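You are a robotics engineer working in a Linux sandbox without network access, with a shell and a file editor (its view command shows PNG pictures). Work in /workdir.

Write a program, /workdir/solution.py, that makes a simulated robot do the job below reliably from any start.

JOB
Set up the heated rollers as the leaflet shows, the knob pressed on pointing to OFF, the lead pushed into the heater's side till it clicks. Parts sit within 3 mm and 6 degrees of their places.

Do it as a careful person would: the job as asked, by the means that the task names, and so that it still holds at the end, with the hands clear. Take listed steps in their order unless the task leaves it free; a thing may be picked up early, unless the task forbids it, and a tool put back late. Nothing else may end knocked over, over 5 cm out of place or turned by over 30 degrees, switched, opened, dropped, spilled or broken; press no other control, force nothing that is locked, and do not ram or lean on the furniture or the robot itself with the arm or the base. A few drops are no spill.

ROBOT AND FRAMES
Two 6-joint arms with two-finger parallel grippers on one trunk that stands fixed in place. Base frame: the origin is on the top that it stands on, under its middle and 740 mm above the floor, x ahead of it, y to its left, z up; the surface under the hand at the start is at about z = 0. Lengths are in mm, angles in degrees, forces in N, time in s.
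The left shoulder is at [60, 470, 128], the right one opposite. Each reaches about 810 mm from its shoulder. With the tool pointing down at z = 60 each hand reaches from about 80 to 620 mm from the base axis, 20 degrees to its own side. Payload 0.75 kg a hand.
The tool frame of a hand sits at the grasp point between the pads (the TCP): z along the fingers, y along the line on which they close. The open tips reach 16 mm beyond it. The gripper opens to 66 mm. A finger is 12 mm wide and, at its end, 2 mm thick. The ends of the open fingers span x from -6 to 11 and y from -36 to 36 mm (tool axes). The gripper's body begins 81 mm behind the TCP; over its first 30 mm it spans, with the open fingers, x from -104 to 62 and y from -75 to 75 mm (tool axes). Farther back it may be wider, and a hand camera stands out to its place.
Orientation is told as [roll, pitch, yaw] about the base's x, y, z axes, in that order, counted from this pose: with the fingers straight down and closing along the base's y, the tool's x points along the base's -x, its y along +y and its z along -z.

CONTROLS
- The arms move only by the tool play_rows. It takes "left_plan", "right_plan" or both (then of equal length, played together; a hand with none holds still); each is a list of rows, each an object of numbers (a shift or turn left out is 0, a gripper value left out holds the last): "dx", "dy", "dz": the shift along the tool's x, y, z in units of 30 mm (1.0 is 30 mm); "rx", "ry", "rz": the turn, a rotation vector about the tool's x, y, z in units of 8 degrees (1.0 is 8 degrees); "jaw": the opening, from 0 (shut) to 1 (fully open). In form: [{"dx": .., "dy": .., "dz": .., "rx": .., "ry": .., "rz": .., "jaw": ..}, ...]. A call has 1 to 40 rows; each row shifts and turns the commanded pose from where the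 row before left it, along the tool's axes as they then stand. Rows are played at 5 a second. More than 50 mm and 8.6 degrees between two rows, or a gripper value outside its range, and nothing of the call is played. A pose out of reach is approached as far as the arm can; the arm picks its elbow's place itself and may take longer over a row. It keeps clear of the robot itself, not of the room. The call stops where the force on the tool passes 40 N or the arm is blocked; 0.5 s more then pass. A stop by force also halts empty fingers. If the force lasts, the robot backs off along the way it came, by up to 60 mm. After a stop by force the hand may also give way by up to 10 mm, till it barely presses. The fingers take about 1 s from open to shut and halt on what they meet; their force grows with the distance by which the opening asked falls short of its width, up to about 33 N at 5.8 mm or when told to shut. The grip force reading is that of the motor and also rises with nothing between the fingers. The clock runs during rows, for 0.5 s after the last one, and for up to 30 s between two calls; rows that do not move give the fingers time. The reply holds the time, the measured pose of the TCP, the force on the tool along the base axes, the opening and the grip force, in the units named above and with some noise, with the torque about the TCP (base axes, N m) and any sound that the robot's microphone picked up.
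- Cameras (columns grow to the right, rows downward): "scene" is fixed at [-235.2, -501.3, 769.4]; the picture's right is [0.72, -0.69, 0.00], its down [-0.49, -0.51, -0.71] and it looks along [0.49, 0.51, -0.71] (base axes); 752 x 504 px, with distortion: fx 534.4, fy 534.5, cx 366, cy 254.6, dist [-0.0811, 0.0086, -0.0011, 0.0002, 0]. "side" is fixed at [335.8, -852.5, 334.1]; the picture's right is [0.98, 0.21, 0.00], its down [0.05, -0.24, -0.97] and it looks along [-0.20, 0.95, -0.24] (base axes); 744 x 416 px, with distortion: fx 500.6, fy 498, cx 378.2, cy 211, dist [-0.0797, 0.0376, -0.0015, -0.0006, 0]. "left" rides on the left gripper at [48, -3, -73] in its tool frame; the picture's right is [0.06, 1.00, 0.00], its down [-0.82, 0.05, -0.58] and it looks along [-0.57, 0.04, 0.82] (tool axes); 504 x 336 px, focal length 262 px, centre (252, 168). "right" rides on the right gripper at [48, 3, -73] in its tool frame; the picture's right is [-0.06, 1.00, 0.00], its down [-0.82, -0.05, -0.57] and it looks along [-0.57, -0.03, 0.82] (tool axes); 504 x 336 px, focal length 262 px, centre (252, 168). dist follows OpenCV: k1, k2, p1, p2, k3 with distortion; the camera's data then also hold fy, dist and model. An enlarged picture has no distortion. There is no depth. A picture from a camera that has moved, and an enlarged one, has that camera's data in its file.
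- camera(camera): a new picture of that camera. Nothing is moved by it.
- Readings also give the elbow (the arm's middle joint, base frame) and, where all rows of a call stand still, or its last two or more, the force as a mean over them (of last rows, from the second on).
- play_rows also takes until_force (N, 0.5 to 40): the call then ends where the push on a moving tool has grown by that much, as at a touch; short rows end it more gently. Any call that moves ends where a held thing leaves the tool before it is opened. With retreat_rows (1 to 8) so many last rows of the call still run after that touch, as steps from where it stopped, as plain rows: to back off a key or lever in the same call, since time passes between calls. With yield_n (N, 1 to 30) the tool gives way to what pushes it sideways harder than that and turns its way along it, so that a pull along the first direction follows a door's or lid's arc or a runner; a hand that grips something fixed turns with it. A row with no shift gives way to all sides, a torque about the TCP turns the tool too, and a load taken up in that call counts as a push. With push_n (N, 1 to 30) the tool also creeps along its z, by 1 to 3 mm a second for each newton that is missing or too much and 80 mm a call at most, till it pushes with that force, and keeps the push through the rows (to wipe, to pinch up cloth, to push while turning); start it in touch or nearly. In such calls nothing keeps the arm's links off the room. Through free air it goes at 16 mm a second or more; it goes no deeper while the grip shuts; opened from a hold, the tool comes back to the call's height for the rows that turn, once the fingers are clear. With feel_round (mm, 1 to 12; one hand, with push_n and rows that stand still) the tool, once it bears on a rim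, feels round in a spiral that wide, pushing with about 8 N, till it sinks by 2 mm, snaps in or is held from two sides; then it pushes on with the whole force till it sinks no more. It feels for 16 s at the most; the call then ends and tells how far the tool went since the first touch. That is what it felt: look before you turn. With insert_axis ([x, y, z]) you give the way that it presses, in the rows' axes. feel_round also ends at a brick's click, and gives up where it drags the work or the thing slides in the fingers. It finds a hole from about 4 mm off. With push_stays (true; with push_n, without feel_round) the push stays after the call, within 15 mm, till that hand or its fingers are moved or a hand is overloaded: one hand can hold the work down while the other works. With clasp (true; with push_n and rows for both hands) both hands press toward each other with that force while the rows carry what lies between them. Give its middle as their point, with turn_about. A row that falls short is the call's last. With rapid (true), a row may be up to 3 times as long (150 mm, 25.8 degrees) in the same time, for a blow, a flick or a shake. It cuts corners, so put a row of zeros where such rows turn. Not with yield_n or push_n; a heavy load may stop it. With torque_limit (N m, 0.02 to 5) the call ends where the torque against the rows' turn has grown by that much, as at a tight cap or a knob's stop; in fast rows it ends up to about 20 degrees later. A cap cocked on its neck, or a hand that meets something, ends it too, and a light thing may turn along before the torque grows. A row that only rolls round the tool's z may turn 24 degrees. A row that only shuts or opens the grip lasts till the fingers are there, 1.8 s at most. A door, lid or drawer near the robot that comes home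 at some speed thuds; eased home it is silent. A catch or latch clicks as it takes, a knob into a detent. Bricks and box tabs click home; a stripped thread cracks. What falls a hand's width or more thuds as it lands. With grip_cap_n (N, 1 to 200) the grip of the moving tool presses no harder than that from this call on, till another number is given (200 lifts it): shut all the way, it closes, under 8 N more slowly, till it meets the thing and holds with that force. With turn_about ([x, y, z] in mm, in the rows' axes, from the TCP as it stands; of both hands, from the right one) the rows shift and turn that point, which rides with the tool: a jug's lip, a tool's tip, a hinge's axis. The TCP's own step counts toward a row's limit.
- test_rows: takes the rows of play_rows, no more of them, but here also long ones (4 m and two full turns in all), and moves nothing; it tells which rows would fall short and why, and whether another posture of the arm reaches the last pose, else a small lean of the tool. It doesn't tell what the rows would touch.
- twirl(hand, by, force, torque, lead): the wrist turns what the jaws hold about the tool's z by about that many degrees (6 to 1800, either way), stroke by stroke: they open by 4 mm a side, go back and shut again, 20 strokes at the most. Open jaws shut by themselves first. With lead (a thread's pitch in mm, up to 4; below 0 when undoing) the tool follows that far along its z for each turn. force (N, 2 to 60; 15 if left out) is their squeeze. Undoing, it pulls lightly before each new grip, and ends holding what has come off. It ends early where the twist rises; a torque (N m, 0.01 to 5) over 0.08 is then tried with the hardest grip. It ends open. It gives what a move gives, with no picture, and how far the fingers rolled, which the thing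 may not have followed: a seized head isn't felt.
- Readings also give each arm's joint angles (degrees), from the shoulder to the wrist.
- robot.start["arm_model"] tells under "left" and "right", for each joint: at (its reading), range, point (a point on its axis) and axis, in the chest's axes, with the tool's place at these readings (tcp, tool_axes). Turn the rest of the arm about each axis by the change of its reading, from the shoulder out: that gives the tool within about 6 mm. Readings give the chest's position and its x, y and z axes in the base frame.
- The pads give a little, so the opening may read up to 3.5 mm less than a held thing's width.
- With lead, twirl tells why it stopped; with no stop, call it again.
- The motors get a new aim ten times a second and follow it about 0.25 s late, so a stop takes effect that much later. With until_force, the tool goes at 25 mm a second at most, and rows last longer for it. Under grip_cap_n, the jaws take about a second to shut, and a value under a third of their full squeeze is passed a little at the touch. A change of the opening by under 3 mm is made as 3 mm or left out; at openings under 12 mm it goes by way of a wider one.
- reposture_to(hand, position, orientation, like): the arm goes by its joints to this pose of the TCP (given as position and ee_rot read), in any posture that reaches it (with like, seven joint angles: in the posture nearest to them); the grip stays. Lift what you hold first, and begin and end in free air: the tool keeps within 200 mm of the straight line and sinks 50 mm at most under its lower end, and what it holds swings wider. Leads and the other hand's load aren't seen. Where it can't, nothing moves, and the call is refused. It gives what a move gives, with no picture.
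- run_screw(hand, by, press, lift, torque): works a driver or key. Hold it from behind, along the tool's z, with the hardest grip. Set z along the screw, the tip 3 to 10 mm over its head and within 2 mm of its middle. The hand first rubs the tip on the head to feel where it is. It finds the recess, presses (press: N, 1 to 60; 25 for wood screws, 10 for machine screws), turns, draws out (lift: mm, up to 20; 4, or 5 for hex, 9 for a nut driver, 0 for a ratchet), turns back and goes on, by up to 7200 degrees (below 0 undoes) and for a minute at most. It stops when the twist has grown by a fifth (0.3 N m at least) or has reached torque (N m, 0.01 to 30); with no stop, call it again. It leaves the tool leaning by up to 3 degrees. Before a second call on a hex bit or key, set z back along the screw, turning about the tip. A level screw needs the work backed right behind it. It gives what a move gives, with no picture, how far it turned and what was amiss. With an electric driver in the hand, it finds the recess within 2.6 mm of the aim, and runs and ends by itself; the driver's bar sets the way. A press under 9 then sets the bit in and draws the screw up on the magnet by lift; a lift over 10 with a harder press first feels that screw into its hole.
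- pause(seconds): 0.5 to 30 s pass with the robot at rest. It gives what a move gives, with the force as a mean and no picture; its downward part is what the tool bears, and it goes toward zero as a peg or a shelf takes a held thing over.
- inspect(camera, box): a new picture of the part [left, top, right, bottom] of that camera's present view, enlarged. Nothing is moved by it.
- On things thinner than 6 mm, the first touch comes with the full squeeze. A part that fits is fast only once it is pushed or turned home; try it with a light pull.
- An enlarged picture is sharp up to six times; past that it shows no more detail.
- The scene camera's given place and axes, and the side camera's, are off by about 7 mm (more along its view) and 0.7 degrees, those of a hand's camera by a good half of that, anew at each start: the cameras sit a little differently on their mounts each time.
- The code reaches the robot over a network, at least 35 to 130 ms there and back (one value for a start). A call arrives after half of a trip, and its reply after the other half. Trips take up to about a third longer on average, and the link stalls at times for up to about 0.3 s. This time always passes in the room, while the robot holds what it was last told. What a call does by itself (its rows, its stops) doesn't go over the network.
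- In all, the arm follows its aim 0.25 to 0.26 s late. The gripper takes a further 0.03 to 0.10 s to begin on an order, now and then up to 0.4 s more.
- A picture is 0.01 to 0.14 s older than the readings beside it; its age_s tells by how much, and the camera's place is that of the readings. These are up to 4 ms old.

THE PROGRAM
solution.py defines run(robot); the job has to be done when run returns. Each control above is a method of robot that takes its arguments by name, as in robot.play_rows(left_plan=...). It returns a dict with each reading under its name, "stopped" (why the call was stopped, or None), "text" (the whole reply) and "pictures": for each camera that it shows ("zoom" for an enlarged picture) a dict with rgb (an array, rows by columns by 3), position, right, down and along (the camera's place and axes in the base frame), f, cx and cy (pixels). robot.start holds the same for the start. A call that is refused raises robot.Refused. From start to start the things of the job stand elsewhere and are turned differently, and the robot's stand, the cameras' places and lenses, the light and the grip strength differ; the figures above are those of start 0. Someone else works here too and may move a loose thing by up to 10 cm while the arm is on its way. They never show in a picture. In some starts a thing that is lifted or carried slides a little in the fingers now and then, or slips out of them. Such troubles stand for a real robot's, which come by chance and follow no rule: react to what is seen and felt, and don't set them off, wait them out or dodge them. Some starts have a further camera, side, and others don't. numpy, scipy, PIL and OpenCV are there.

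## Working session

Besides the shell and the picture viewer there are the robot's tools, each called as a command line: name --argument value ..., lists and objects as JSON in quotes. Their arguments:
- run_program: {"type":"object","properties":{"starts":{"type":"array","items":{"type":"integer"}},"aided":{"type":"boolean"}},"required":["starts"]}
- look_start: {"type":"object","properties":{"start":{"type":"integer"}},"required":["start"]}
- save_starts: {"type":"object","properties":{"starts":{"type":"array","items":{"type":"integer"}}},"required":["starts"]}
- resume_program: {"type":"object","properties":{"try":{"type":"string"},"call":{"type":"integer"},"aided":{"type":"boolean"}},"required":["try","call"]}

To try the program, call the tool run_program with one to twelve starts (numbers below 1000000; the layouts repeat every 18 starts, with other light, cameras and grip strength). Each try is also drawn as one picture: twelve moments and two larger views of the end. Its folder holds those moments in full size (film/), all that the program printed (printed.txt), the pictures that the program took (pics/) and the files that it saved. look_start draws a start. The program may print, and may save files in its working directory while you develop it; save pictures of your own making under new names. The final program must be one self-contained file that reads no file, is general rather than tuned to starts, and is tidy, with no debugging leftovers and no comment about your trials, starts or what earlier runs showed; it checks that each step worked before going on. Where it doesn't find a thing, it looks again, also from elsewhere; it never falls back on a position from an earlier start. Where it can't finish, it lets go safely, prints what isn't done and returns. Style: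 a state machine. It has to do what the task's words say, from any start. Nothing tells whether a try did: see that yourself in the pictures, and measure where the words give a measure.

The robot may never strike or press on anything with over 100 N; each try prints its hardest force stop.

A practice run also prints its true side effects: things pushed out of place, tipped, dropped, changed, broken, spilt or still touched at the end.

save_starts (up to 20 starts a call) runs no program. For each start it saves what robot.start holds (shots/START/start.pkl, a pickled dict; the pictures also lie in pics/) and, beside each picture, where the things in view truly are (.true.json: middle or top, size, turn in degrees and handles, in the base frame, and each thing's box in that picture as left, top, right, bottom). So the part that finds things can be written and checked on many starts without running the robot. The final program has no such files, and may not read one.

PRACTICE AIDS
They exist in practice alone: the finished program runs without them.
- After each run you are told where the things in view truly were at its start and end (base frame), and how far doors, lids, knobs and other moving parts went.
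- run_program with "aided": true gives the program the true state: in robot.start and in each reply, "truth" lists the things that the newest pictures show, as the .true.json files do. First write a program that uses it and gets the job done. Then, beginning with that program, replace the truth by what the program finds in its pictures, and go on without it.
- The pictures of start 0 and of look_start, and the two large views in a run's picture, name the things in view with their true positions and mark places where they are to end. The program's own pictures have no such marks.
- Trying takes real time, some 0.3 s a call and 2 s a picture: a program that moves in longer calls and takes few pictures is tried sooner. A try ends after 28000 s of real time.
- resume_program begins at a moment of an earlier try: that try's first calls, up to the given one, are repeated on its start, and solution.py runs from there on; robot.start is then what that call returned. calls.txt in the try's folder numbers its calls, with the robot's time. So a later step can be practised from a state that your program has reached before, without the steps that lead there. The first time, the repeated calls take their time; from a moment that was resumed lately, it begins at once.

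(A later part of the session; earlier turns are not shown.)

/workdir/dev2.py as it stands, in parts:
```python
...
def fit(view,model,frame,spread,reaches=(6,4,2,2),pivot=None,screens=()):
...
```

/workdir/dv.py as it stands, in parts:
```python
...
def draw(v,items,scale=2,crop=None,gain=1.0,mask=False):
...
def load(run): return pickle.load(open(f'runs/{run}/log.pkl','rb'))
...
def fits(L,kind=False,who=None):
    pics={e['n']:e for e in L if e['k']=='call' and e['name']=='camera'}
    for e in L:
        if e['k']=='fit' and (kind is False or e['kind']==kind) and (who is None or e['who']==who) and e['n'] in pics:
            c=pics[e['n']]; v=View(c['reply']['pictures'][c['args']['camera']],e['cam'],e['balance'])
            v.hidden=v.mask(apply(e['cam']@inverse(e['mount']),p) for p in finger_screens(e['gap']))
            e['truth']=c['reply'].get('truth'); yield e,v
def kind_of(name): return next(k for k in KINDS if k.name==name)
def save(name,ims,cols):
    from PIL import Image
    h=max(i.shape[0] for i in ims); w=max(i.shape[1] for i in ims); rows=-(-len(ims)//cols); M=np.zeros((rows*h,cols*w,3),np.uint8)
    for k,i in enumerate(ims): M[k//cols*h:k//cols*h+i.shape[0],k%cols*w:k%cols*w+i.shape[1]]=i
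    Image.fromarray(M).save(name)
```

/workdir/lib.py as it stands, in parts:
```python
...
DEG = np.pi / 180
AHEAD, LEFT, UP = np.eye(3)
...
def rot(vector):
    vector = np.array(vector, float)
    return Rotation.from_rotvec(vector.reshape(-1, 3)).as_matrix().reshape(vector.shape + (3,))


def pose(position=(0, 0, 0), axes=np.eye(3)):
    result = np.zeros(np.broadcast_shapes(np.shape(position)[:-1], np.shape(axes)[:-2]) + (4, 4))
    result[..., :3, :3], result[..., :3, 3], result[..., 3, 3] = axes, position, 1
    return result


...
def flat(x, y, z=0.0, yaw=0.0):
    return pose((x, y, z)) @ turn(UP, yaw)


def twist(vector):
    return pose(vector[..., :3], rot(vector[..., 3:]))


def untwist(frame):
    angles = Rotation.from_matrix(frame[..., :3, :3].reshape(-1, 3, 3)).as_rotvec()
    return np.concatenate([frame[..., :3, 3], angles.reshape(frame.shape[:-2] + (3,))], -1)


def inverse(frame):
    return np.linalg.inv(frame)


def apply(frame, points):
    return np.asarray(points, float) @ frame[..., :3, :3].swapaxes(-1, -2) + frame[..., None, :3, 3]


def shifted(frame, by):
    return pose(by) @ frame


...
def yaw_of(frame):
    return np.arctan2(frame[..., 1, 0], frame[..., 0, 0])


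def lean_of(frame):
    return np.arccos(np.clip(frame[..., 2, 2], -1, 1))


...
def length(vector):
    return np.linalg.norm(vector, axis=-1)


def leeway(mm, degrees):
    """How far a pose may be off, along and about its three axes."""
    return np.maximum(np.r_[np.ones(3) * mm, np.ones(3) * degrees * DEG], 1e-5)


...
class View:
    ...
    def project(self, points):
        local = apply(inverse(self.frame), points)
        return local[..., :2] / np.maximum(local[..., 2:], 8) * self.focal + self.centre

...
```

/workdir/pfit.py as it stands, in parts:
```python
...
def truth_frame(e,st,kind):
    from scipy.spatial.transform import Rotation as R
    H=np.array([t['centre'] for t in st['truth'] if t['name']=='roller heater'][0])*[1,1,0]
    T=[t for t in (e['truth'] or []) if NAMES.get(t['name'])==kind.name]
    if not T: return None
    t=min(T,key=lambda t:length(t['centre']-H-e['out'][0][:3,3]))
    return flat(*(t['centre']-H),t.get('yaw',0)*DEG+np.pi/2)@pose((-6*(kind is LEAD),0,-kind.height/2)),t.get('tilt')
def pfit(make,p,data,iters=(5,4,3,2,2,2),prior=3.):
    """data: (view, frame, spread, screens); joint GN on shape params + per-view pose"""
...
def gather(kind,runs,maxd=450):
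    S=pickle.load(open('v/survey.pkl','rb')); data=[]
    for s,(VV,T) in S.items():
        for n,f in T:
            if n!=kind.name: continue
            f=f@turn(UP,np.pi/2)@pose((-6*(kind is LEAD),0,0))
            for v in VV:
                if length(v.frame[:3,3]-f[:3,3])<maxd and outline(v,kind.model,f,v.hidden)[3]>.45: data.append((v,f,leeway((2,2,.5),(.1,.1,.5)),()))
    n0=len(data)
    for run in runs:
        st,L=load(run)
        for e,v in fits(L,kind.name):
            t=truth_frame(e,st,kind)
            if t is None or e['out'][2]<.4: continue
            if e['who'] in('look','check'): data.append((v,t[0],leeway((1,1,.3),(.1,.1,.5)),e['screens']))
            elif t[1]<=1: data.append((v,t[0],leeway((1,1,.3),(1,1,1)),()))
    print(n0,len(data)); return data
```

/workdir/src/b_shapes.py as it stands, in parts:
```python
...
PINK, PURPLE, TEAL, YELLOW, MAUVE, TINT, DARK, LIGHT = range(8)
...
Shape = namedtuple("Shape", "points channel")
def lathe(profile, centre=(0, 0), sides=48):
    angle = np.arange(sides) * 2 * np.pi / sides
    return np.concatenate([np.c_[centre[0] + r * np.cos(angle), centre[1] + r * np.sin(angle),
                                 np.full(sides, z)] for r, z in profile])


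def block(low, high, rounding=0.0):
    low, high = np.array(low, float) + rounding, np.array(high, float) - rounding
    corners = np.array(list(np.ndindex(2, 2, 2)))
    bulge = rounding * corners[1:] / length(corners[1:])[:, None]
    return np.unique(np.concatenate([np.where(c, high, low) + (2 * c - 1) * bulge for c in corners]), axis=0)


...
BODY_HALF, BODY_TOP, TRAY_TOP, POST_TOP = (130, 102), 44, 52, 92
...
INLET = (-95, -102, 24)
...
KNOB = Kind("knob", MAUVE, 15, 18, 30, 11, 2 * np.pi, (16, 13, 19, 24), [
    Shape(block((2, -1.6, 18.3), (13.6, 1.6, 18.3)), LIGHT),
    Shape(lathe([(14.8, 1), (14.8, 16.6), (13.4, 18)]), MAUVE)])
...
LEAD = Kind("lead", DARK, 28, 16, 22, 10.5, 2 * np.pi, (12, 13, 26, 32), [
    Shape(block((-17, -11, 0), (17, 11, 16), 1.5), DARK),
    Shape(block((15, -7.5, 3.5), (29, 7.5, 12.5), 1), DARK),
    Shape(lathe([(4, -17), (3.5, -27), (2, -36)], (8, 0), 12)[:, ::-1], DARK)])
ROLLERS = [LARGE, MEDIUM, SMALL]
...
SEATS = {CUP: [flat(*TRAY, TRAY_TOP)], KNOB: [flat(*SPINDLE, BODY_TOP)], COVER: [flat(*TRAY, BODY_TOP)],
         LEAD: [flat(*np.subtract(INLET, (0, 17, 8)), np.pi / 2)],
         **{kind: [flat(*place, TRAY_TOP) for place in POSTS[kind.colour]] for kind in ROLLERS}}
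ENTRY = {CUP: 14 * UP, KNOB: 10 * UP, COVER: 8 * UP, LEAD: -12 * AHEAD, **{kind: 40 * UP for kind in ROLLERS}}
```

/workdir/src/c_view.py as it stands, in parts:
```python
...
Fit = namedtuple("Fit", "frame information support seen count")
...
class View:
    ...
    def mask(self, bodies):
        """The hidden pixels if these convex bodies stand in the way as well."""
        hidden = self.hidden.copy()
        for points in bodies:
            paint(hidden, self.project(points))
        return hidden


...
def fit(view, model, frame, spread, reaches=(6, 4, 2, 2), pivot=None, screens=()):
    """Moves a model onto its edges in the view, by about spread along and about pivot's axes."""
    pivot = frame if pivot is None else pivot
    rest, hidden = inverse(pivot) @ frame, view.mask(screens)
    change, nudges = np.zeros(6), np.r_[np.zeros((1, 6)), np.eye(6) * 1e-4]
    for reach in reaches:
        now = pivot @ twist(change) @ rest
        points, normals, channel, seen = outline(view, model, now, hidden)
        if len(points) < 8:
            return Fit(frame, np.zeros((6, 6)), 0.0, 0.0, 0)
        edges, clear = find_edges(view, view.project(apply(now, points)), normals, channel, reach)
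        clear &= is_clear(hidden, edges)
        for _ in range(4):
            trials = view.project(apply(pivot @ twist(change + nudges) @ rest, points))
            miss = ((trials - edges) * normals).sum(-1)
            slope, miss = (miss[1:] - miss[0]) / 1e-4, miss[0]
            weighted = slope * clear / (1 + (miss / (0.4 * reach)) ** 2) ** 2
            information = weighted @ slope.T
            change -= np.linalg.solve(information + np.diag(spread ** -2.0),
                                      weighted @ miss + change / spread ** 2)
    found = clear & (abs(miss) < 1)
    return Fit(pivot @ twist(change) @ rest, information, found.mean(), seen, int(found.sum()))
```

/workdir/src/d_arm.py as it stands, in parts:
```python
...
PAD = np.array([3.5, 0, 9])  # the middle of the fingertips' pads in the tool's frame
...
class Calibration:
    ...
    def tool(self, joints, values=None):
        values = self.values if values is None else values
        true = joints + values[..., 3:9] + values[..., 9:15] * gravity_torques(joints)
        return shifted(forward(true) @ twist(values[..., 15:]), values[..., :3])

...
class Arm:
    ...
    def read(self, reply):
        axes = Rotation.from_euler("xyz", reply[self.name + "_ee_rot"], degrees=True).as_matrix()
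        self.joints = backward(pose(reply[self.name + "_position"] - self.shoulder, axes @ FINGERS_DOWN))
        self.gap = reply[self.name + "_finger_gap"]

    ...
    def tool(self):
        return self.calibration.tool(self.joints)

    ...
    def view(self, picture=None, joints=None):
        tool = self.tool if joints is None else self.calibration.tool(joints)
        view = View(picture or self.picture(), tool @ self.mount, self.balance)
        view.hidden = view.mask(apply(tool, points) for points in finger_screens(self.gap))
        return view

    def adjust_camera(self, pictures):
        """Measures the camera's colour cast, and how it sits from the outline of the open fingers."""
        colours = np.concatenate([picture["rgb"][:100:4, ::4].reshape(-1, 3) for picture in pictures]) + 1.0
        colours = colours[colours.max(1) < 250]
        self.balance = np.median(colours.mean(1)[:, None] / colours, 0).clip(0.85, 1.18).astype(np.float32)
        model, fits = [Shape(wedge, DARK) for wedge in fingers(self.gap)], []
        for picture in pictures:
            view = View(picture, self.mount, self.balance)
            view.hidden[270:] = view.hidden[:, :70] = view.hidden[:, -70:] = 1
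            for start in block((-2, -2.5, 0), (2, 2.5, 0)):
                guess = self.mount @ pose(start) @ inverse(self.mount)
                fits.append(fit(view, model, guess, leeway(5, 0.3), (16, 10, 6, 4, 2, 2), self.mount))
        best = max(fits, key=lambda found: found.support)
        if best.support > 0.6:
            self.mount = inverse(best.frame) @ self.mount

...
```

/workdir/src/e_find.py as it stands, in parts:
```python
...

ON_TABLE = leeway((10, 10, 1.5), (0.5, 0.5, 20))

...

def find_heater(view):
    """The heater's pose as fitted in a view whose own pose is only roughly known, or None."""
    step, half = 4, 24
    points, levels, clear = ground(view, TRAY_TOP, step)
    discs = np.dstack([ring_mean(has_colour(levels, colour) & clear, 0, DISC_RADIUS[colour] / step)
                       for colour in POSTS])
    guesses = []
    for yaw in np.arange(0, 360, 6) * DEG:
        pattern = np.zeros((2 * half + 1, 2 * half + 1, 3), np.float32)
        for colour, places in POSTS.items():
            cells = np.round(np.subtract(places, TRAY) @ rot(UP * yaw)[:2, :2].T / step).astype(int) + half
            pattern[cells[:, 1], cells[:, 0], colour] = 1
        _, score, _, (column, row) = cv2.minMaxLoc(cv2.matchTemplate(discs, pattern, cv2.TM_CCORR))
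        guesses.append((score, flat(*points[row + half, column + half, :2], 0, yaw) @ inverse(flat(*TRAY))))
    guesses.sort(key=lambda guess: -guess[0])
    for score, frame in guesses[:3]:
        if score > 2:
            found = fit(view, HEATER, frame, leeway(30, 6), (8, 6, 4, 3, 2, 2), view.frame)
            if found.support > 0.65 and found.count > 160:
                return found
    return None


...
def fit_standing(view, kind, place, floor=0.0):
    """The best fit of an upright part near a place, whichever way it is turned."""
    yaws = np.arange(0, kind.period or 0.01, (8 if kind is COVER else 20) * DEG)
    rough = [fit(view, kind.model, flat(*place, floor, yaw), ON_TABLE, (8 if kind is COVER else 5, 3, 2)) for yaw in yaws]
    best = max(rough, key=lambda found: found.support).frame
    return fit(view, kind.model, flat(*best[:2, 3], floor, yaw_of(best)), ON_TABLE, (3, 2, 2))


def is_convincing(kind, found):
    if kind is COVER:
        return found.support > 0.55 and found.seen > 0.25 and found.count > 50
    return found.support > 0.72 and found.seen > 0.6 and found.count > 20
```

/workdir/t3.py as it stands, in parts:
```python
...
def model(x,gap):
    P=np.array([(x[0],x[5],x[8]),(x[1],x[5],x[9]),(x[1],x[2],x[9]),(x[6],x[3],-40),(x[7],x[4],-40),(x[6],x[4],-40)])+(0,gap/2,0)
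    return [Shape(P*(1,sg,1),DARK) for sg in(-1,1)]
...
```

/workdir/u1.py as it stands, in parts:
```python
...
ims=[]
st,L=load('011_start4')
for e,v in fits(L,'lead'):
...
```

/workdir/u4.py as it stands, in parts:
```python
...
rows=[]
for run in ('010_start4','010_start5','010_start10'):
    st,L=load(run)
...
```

View /workdir/v/a.png

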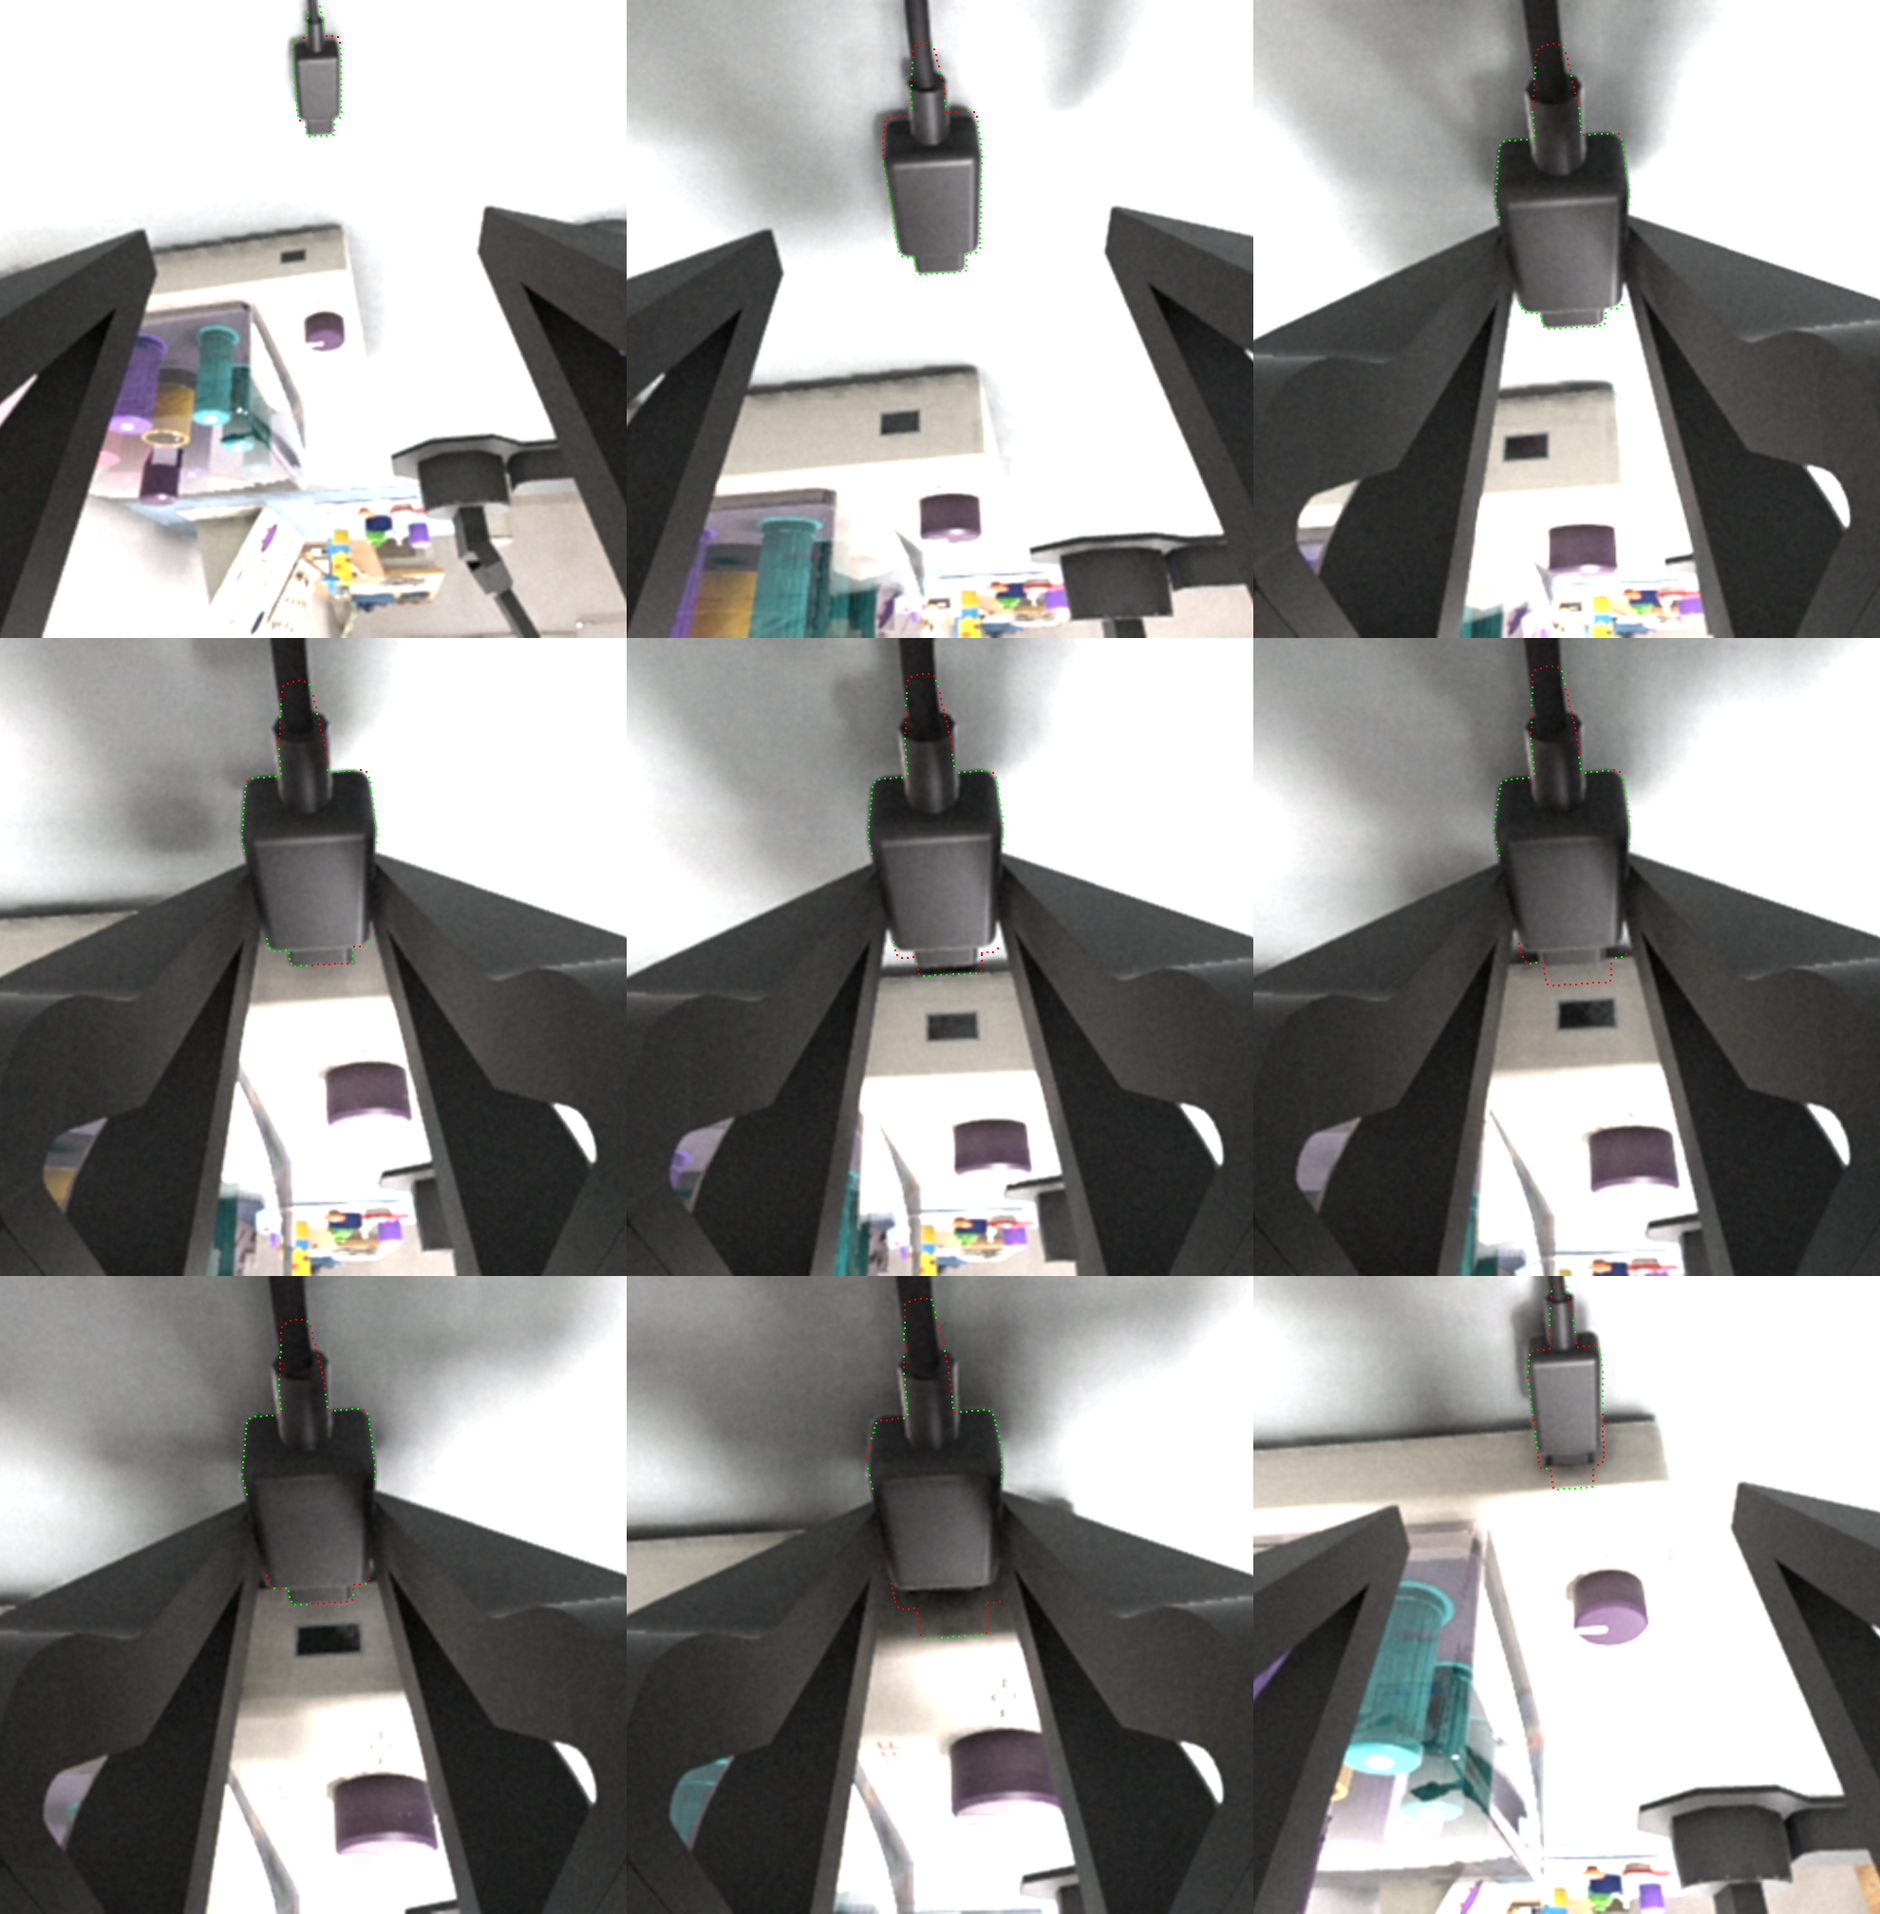

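```bash
cd /workdir && sed -i 's/elif t\[1\]<=1:/elif abs(t[1]-90*(kind is LEAD))<=1:/' pfit.py && cat > u3.py <<'E'
from pfit import *
def lead(p):
    x0,x1,w,z0,z1,xn,wn,hn,r,xt,rd=p
    return [Shape(lathe([(r,-17),(r,xt)],(8,0),16)[:,::-1],DARK),Shape(rbox((x0,-w,z0),(x1,w,z1),rd),DARK),Shape(rbox((15,-wn,8-hn),(xn,wn,8+hn),.7),DARK)]
def rbox(lo,hi,rd):
    corners=np.array(list(np.ndindex(2,2,2))); b=corners[1:]/length(corners[1:])[:,None]
    return np.concatenate([np.where(c,np.subtract(hi,rd),np.add(lo,rd))+(2*c-1)*b*rd for c in corners])
data=gather(LEAD,('011_start4','010_start4','010_start5','010_start10'),500)
data=[d for d in data if d[1][2,3]<14]
p,F=pfit(lead,(-17,17,10.7,0,16,29,6.5,4,4.2,-29,1.5),data,(5,4,3,2,2,2),1.5)
d=[length(x[0].frame[:3,3]-f[:3,3]) for x,f in zip(data,F)]; ims=[]
for i in np.argsort(d)[:12]:
    c=data[i][0].project(apply(F[i],[(0,0,8)]))[0].astype(int); c=np.clip(c,80,(424,256))
    ims.append(draw(data[i][0],[(lead(p),F[i])],3,(c[0]-80,c[1]-80,c[0]+80,c[1]+80),1.3))
save('v/a.png',ims,4)
E
python u3.py
```

```text
39 65
[-16.86  16.97  10.59   0.07  16.28  28.87   7.05   3.72   3.9  -28.76   2.64] [0.06 0.5  0.89]
[-16.64  16.96  10.63  -0.01  16.32  28.79   7.15   3.64   3.82 -28.73   2.81] [0.46 0.93 0.98]
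[-16.48  16.97  10.66  -0.05  16.17  28.79   7.19   3.49   3.8  -28.77   2.79] [0.77 0.94 0.98]
[-16.36  16.99  10.68  -0.08  16.03  28.87   7.23   3.37   3.81 -28.67   2.75] [0.79 0.95 1.  ]
[-16.26  16.99  10.7   -0.05  15.95  28.93   7.24   3.3    3.81 -28.6    2.71] [0.73 0.95 0.98]
[-16.18  16.98  10.7    0.02  15.9   28.98   7.25   3.25   3.81 -28.56   2.67] [0.71 0.96 0.98]
sd [0.22 0.25 0.05 0.2  0.17 0.21 0.07 0.15 0.05 0.22 0.23] mean shift [ 0.24 -0.31 -0.  ]
```

View /workdir/v/a.png

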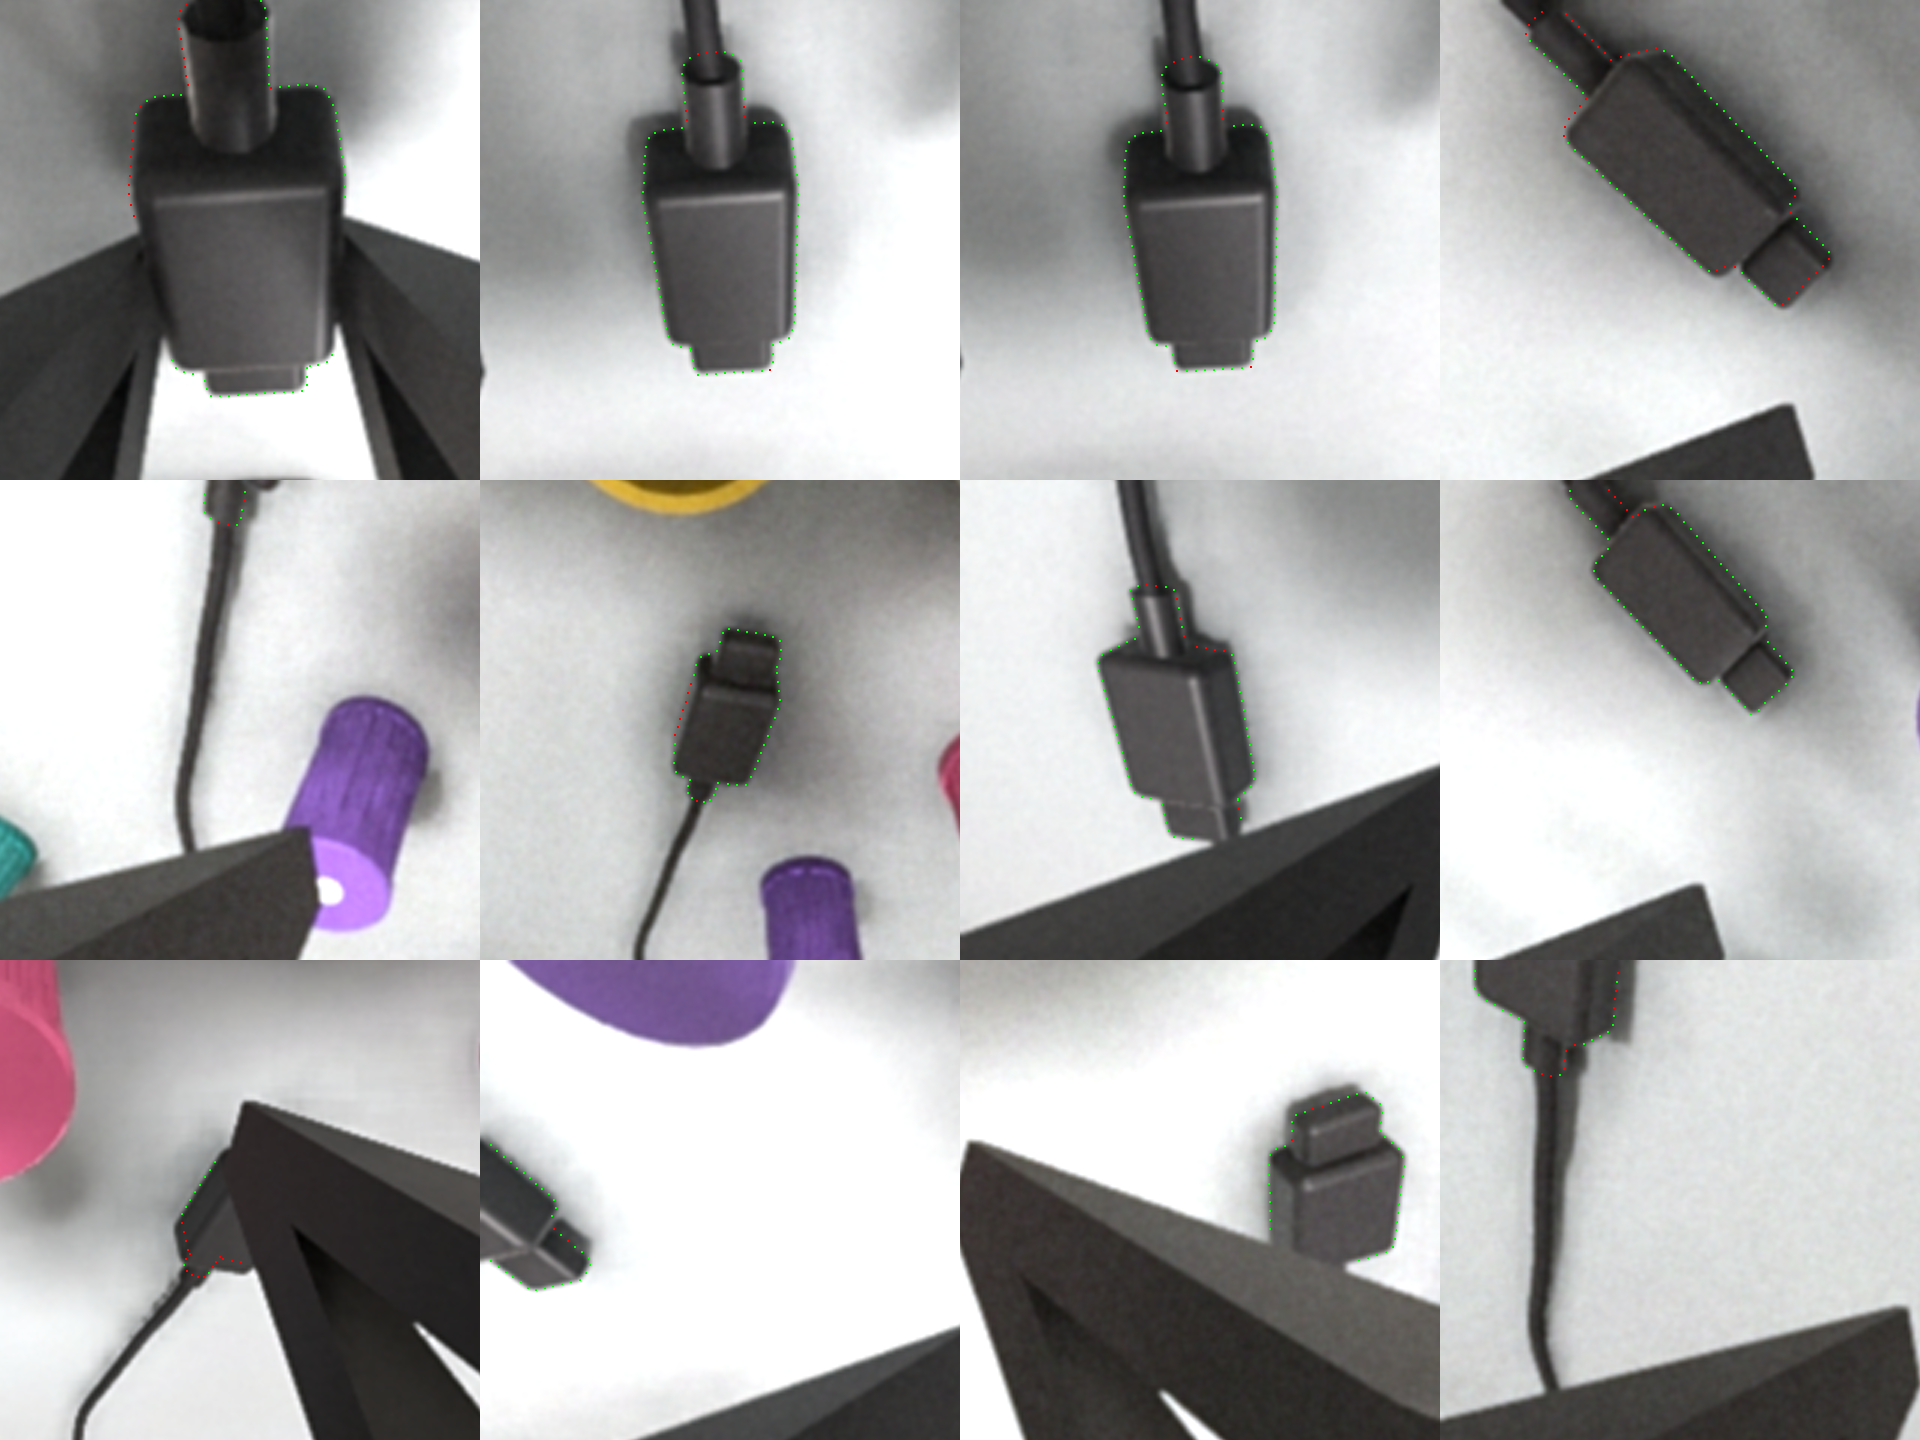

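```bash
cd /workdir
cat > ed.py <<'E'
def sub(f,a,b,n=1):
    f='/workdir/src/'+f if '/' not in f else f
    s=open(f).read(); assert a in s,(f,a); open(f,'w').write(s.replace(a,b,n))
E
python - <<'E'
from ed import sub
sub('b_shapes.py','''    Shape(block((-17, -11, 0), (17, 11, 16), 1.5), DARK),
    Shape(block((15, -7.5, 3.5), (29, 7.5, 12.5), 1), DARK),
    Shape(lathe([(4, -17), (3.5, -27), (2, -36)], (8, 0), 12)[:, ::-1], DARK)])''','''    Shape(block((-16.4, -10.7, 0), (17, 10.7, 16), 2.6), DARK),
    Shape(block((15, -7.25, 4.6), (29, 7.25, 11.4), 0.7), DARK),
    Shape(lathe([(3, -29), (3, -34)], (8, 0), 8)[:, ::-1], None),
    Shape(lathe([(3.85, -15), (3.85, -28.6)], (8, 0), 16)[:, ::-1], DARK)])''')
sub('b_shapes.py','''**{kind: 40 * UP for kind in ROLLERS}}
''','''**{kind: 40 * UP for kind in ROLLERS}}

# The cover mirrors and shifts what is under it, so then the heater is told by its knob and inlet.
COVERED_HEATER = [Shape(apply(SEATS[KNOB][0], KNOB.model[1].points), MAUVE),
                  Shape(block((-130, -101, BODY_TOP), (130, 102, BODY_TOP)), None),
                  Shape(block((-8.3, 0, -4.8), (8.3, 0, 4.8)) + INLET, DARK)]
''')
sub('c_view.py','''    """Moves a model onto its edges in the view, by about spread along and about pivot's axes."""
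    pivot = frame if pivot is None else pivot
    rest, hidden = inverse(pivot) @ frame, view.mask(screens)
    change, nudges = np.zeros(6), np.r_[np.zeros((1, 6)), np.eye(6) * 1e-4]
    for reach in reaches:
        now = pivot @ twist(change) @ rest
''','''    """Moves a model onto its edges in the view, by about spread along and about pivot's axes.

    A seventh value lets the whole outline swell or shrink a little, as gloss and shade make it.
    """
    pivot = frame if pivot is None else pivot
    rest, hidden = inverse(pivot) @ frame, view.mask(screens)
    change, prior = np.zeros(7), np.r_[spread, 0.3] ** -2.0
    nudges = np.r_[np.zeros((1, 6)), np.eye(6) * 1e-4]
    for reach in reaches:
        now = pivot @ twist(change[:6]) @ rest
''')
sub('c_view.py','''twist(change + nudges) @ rest, points))
            miss = ((trials - edges) * normals).sum(-1)
            slope, miss = (miss[1:] - miss[0]) / 1e-4, miss[0]
''','''twist(change[:6] + nudges) @ rest, points))
            miss = ((trials - edges) * normals).sum(-1)
            slope, miss = np.r_[(miss[1:] - miss[0]) / 1e-4, np.ones((1, len(points)))], miss[0] + change[6]
''')
sub('c_view.py','''            change -= np.linalg.solve(information + np.diag(spread ** -2.0),
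                                      weighted @ miss + change / spread ** 2)
    found = clear & (abs(miss) < 1)
    return Fit(pivot @ twist(change) @ rest, information, found.mean(), seen, int(found.sum()))
''','''            change -= np.linalg.solve(information + np.diag(prior), weighted @ miss + change * prior)
    found = clear & (abs(miss) < 1)
    swell = information[6, :6]
    return Fit(pivot @ twist(change[:6]) @ rest,
               information[:6, :6] - np.outer(swell, swell) / (information[6, 6] + prior[6]),
               found.mean(), seen, int(found.sum()))


def support_of(found):
    return found.support
''')
sub('d_arm.py','max(fits, key=lambda found: found.support)','max(fits, key=support_of)')
sub('e_find.py','max(rough, key=lambda found: found.support)','max(rough, key=support_of)')
sub('e_find.py','ON_TABLE = leeway((10, 10, 1.5), (0.5, 0.5, 20))','''ON_TABLE = leeway((10, 10, 0.5), (0.3, 0.3, 20))
# Ways in which a part may have slid between the pads, along and about the tool's axes.
SLIDES = np.array([(x, 0, z, 0, pitch * DEG, 0) for x in (-4, 0, 4) for z in (-3, 2, 7) for pitch in (-12, 0, 12)])''')
sub('e_find.py','def find_heater(view):','def find_heater(view, screens=()):')
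sub('e_find.py','(8, 6, 4, 3, 2, 2), view.frame)','(8, 6, 4, 3, 2, 2), view.frame, screens)')
sub('e_find.py','def is_convincing','''def fit_held(view, kind, tool, held):
    """The fit of a gripped part: where it was in the fingers, unless it has clearly slid."""
    pad, rest = tool @ pose(PAD), pose(-PAD) @ held
    still = fit(view, kind.model, pad @ rest, leeway(0.35, 0.2), (4, 2, 2), pad)
    if still.support > 0.8:
        return still
    slid = max((fit(view, kind.model, pad @ slide @ rest, leeway((2, 0.5, 2), (1, 4, 1)), (8, 5, 3, 2, 2), pad)
                for slide in twist(SLIDES)), key=support_of)
    return slid if slid.support > still.support + 0.2 else still


def squeezed(kind, held):
    """A part's pose in the tool's frame once the pads have centred it and turned it to lie flat."""
    across = held[1, :3] * ((0, 1, 0) if kind is LEAD else (1, 1, 0))
    turned = pose(PAD, rot(np.cross(held[:3, :3] @ across / length(across), LEFT))) @ pose(-PAD) @ held
    return shifted(turned, -turned[1, 3] * LEFT)


def is_convincing''')
E
./build.sh dev.py dev2.py
cat > u5.py <<'E'
from pfit import *
import time
for run in sys.argv[1:]:
    st,L=load(run); held=None; t0=time.time()
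    grips=[e['n'] for e in L if e['k']=='call' and e['name']=='play_rows' and any(isinstance(a,list) and a[0].get('jaw')==0 for a in e['args'].values())]
    lastn=0; looks={}
    for e,v in fits(L):
        if e['who']=='look' and e['out'][2]>.5: looks.setdefault(e['n'],[]).append((e,v))
        if e['who']!='look_at_held': continue
        k=kind_of(e['kind']); tool=e['tool']
        g=[g for g in grips if lastn<g<e['n']]; lastn=e['n']
        if g:
            le,lv=min((x for x in looks[max(looks)] if x[0]['kind']==k.name),key=lambda x:length(x[0]['out'][0][:3,3]-e['frame'][:3,3]))
            f=fit(lv,k.model,le['frame'],ON_TABLE,(10,6,3,2,2),None,le['screens']); tf=truth_frame(le,st,k)[0]
            t=[x for x in L if x['k']=='follow' and x['n']<g[0]][-1]['tool']
            held=squeezed(k,inverse(t)@flat(*f.frame[:2,3],0,yaw_of(f.frame))); print('\n'+k.name[:6],'%.2f'%f.support,(tf-f.frame)[:2,3].round(1),end=' | ')
        f=fit_held(v,k,tool,held); d=untwist(inverse(tool@held)@f.frame); held=inverse(tool)@f.frame
        tf,tilt=truth_frame(e,st,k); c=[(0,0,k.height/2)]
        print('%.2f'%f.support,(apply(tf,c)-apply(f.frame,c))[0].round(1),'%d/%.0f'%(tilt,lean_of(f.frame)/DEG),'SLID' if length(d[:3])>2 else '',end=' | ')
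    print(time.time()-t0)
E
python u5.py 010_start4 010_start5 010_start10 011_start4
```

```text
pin cu 0.98 [ 0.1 -0.3] | 0.98 [ 0.4 -0.5  1.1] 0/0  | 0.99 [-0.2 -0.6  0.8] 0/0  | 1.00 [-0.5 -0.4  0.8] 0/0  | 
large  0.98 [0.3 2.7] | 0.93 [ 0.6  0.4 -2.7] 0/1 SLID | 0.91 [ 1.1 -0.9  1.2] 0/0  | 0.75 [ 0.5  0.5 -0.2] 0/0  | 
large  1.00 [1.3 1. ] | 0.92 [2.  0.8 1.2] 0/0  | 0.86 [ 0.4  0.6 -0.3] 1/1  | 0.69 [ 0.1  0.1 -1. ] 0/1  | 
large  0.98 [-1.2 -1.7] | 0.95 [-1.8 -1.5  0.4] 0/0  | 0.73 [ 0.5  0.2 -0.6] 0/1  | 0.67 [0.5 0.3 0.1] 1/1  | 
medium 0.98 [-0.1 -1.2] | 0.96 [-0.1 -0.6  0.7] 0/0  | 0.98 [-0.1  1.2 -0.1] 1/1  | 0.94 [-0.   1.2 -1.2] 1/1  | 
medium 1.00 [-0.3 -0.9] | 0.78 [-0.1 -0.4  0.8] 1/0  | 0.93 [ 0.1  0.2 -0.3] 0/0  | 0.79 [ 0.2  0.1 -0.1] 0/0  | 
small  1.00 [1.  0.7] | 0.90 [ 0.7  0.  -0.1] 0/0  | 0.92 [ 0.3  0.8 -0.9] 1/1  | 0.86 [ 0.   0.5 -0.7] 1/2  | 
small  0.97 [ 0.1 -0.1] | 0.86 [ 1.  -0.1  0.9] 0/0  | 0.74 [ 0.1  1.2 -0.1] 1/1  | 0.81 [ 0.5  0.2 -1.3] 1/1  | 0.79 [-0.   0.5 -0.8] 2/2  | 0.80 [ 0.5  0.7 -0.5] 2/2  | 
small  0.98 [-0.8 -2. ] | 0.85 [-0.5 -1.2 -0.5] 0/0  | 0.63 [-0.3 -0.8 -0.6] 1/1  | 0.89 [-0.4 -2.   1.7] 1/0 SLID | 
knob 0.85 [2.4 2.2] | 0.68 [2.8 1.6 1.5] 0/0  | 0.90 [-0.6  0.5 -2.5] 8/7  | 0.85 [-0.6 -0.1 -1.7] 6/6  | 
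cover 0.97 [ 2.3 -1. ] | 0.93 [3.4 0.2 1.7] 0/0  | 0.59 [-0.9  0.6 -0.4] 3/3  | 0.79 [ 0.4 -0.1 -0.3] 4/4  | 0.79 [-0.3 -0.1 -0.2] 2/2 SLID | 0.85 [ 0.   0.3 -0.2] 4/4 SLID | 4.4866979122161865

pin cu 0.97 [-0.6  1.3] | 0.99 [-0.7  1.8  0.7] 0/0  | 1.00 [-0.4  0.9 -0. ] 0/0  | 1.00 [-0.2  0.3 -0.4] 0/0  | 
large  1.00 [0.2 0.5] | 0.92 [ 0.5  0.1 -0.5] 0/0  | 0.86 [ 0.2  0.6 -0.1] 0/0  | 0.90 [ 0.3  0.1 -0.2] 1/1  | 
large  0.97 [-0.3  0.5] | 0.82 [0.  1.  0.7] 0/0  | 0.84 [0.8 0.5 0. ] 1/1  | 0.72 [ 0.2 -0.4 -0.2] 0/0  | 
large  1.00 [-0.6 -1.1] | 0.91 [-1.  -1.2 -0.8] 0/1  | 0.74 [ 0.5  0.4 -0.5] 0/0  | 0.71 [-0.2 -0.6 -0.4] 1/0  | 
medium 0.98 [-0.3 -0.3] | 0.88 [-0.4  0.8  0.1] 0/0  | 0.87 [0.4 0.3 0.3] 0/0  | 0.87 [0.3 0.4 0.3] 1/1  | 
medium 0.97 [-1.1 -3. ] | 0.80 [-1.4 -3.3 -0.1] 0/0  | 0.88 [ 0.4 -1.7 -0.3] 2/1  | 0.79 [ 0.5  0.  -0.4] 1/1  | 
small  0.95 [-1.6 -2.4] | 0.88 [-1.  -2.1  0.3] 1/1  | 0.83 [-0.1  0.3  0.2] 0/0  | 0.76 [ 0.4  0.8 -0.4] 1/1  | 0.77 [ 0.3  0.4 -0.4] 0/0  | 
small  0.97 [-1. -4.] | 0.92 [-1.8 -4.7 -1.3] 0/0  | 0.85 [-0.  -0.3 -0.4] 1/1  | 0.87 [ 0.3 -0.4 -0.6] 1/0  | 
small  0.96 [-1.6 -5.3] | 0.81 [-2.5 -6.1  0.3] 0/0 SLID | 0.82 [-0.9 -3.   0.6] 1/1 SLID | 0.76 [-0.5 -2.3  0.3] 1/0  | 
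knob 0.71 [ 0.6 -1.5] | 0.76 [ 0.2 -1.7  0.4] 1/2  | 0.76 [ 1.6 -2.1  0.5] 3/2  | 0.89 [ 0.5 -3.   0.4] 3/3  | 
cover 0.91 [-1.8  2. ] | 0.88 [-1.6  1.4  0.5] 0/0  | 0.56 [-0.5  2.   0.3] 2/2  | 0.62 [-1.7  1.5  0.7] 3/4  | 0.38 [-3.8  2.6  1.5] 4/5  | 0.38 [-2.6  2.8  0.9] 3/5  | 3.7935380935668945

pin cu 1.00 [-0.7 -0.6] | 0.99 [-1.1 -0.6  0.8] 0/0  | 0.98 [ 0.6 -0.6  0.4] 0/0  | 0.96 [ 0.5 -0.1 -0. ] 0/0  | 
large  0.99 [-1.7 -0.1] | 0.91 [-1.4 -0.9 -0.1] 0/0  | 0.84 [ 0.2  0.2 -0. ] 0/0  | 0.75 [ 0.6  0.2 -0.3] 0/0  | 
large  0.97 [-1.1 -0.1] | 0.93 [-0.4  0.4 -0.1] 0/0  | 0.93 [1.  0.4 1.2] 0/1  | 0.72 [-0.3  0.1  0.5] 0/0  | 
large  0.93 [2.7 1.9] | 0.78 [2.  0.6 1.6] 0/0  | 0.80 [0.4 0.5 0.6] 1/1  | 0.67 [ 0.7  0.1 -0.1] 1/1  | 
medium 0.96 [-0.1  0. ] | 0.89 [ 0.2  0.4 -1. ] 1/0  | 0.93 [ 0.3 -0.3  0.4] 2/1  | 0.96 [ 0.3 -0.5 -0.1] 1/1  | 
medium 0.97 [1.6 0.6] | 0.98 [ 1.3 -0.2  0.8] 0/0 SLID | 0.96 [ 0.2  0.1 -0.6] 1/1  | 0.95 [-0.  -0.5 -0.5] 1/1  | 0.93 [-0.2  0.3  0.3] 1/1  | 
small  0.95 [-0.2  0.2] | 0.99 [-1.8  1.5  0.1] 0/2 SLID | 0.85 [-1.1  1.   1. ] 2/0  | 0.90 [-1.1  0.9  0.6] 1/1  | 
small  0.98 [ 1.  -3.5] | 0.96 [ 1.2 -3.4  0.8] 1/1  | 0.76 [ 0.7 -0.3 -0.2] 2/2  | 0.77 [ 0.1 -0.2 -0.4] 0/1  | 
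small  0.97 [1.6 0.2] | 0.97 [ 0.7 -1.7  3. ] 0/1 SLID | 0.74 [-1.  -0.9  0.4] 1/1  | 0.77 [-0.4 -0.5  0.3] 0/1  | 
knob 0.87 [ 0.  -1.1] | 0.80 [ 0.4 -0.9  0.4] 0/0  | 0.97 [-0.6 -0.2  0.2] 1/2  | 1.00 [-1.3 -0.4 -0.1] 1/1  | 
cover 0.82 [0.6 1.3] | 0.80 [0.4 1.4 0.2] 0/0  | 0.42 [ 0.3 -0.3 -0.7] 2/2  | 0.42 [ 0.2  0.3 -0.2] 2/2  | 0.40 [-0.8  1.7 -0.5] 1/3  | 0.32 [-2.   3.8  0.5] 1/6  | 4.157614469528198

cover 0.98 [ 2.2 -0.7] | 0.94 [3.2 0.2 1.4] 0/1 SLID | 0.55 [-0.9  0.4 -0. ] 0/0  | 0.81 [-0.   0.3 -0. ] 0/0  | 0.76 [ 0.4  0.4 -0.6] 1/0  | 0.80 [-0.3  0.1 -0.6] 0/0 SLID | 0.76 [ 0.3 -0.1 -1. ] 0/1  | 
lead 0.95 [-0.1 -0.3] | 0.95 [ 0.5 -0.7  0.1] 90/0  | 0.86 [-0.3 -0.2  0.5] 90/0  | 0.78 [ 0.7 -0.5  0.2] 91/1  | 0.74 [-0.3 -1.5  0.2] 86/4  | 0.74 [-0.7 -1.3 -1. ] 82/9  | 0.80 [ 0.2 -1.  -0.3] 89/6  | 0.67 [-0.2 -1.8 -0.7] 84/1  | 2.055591344833374
```

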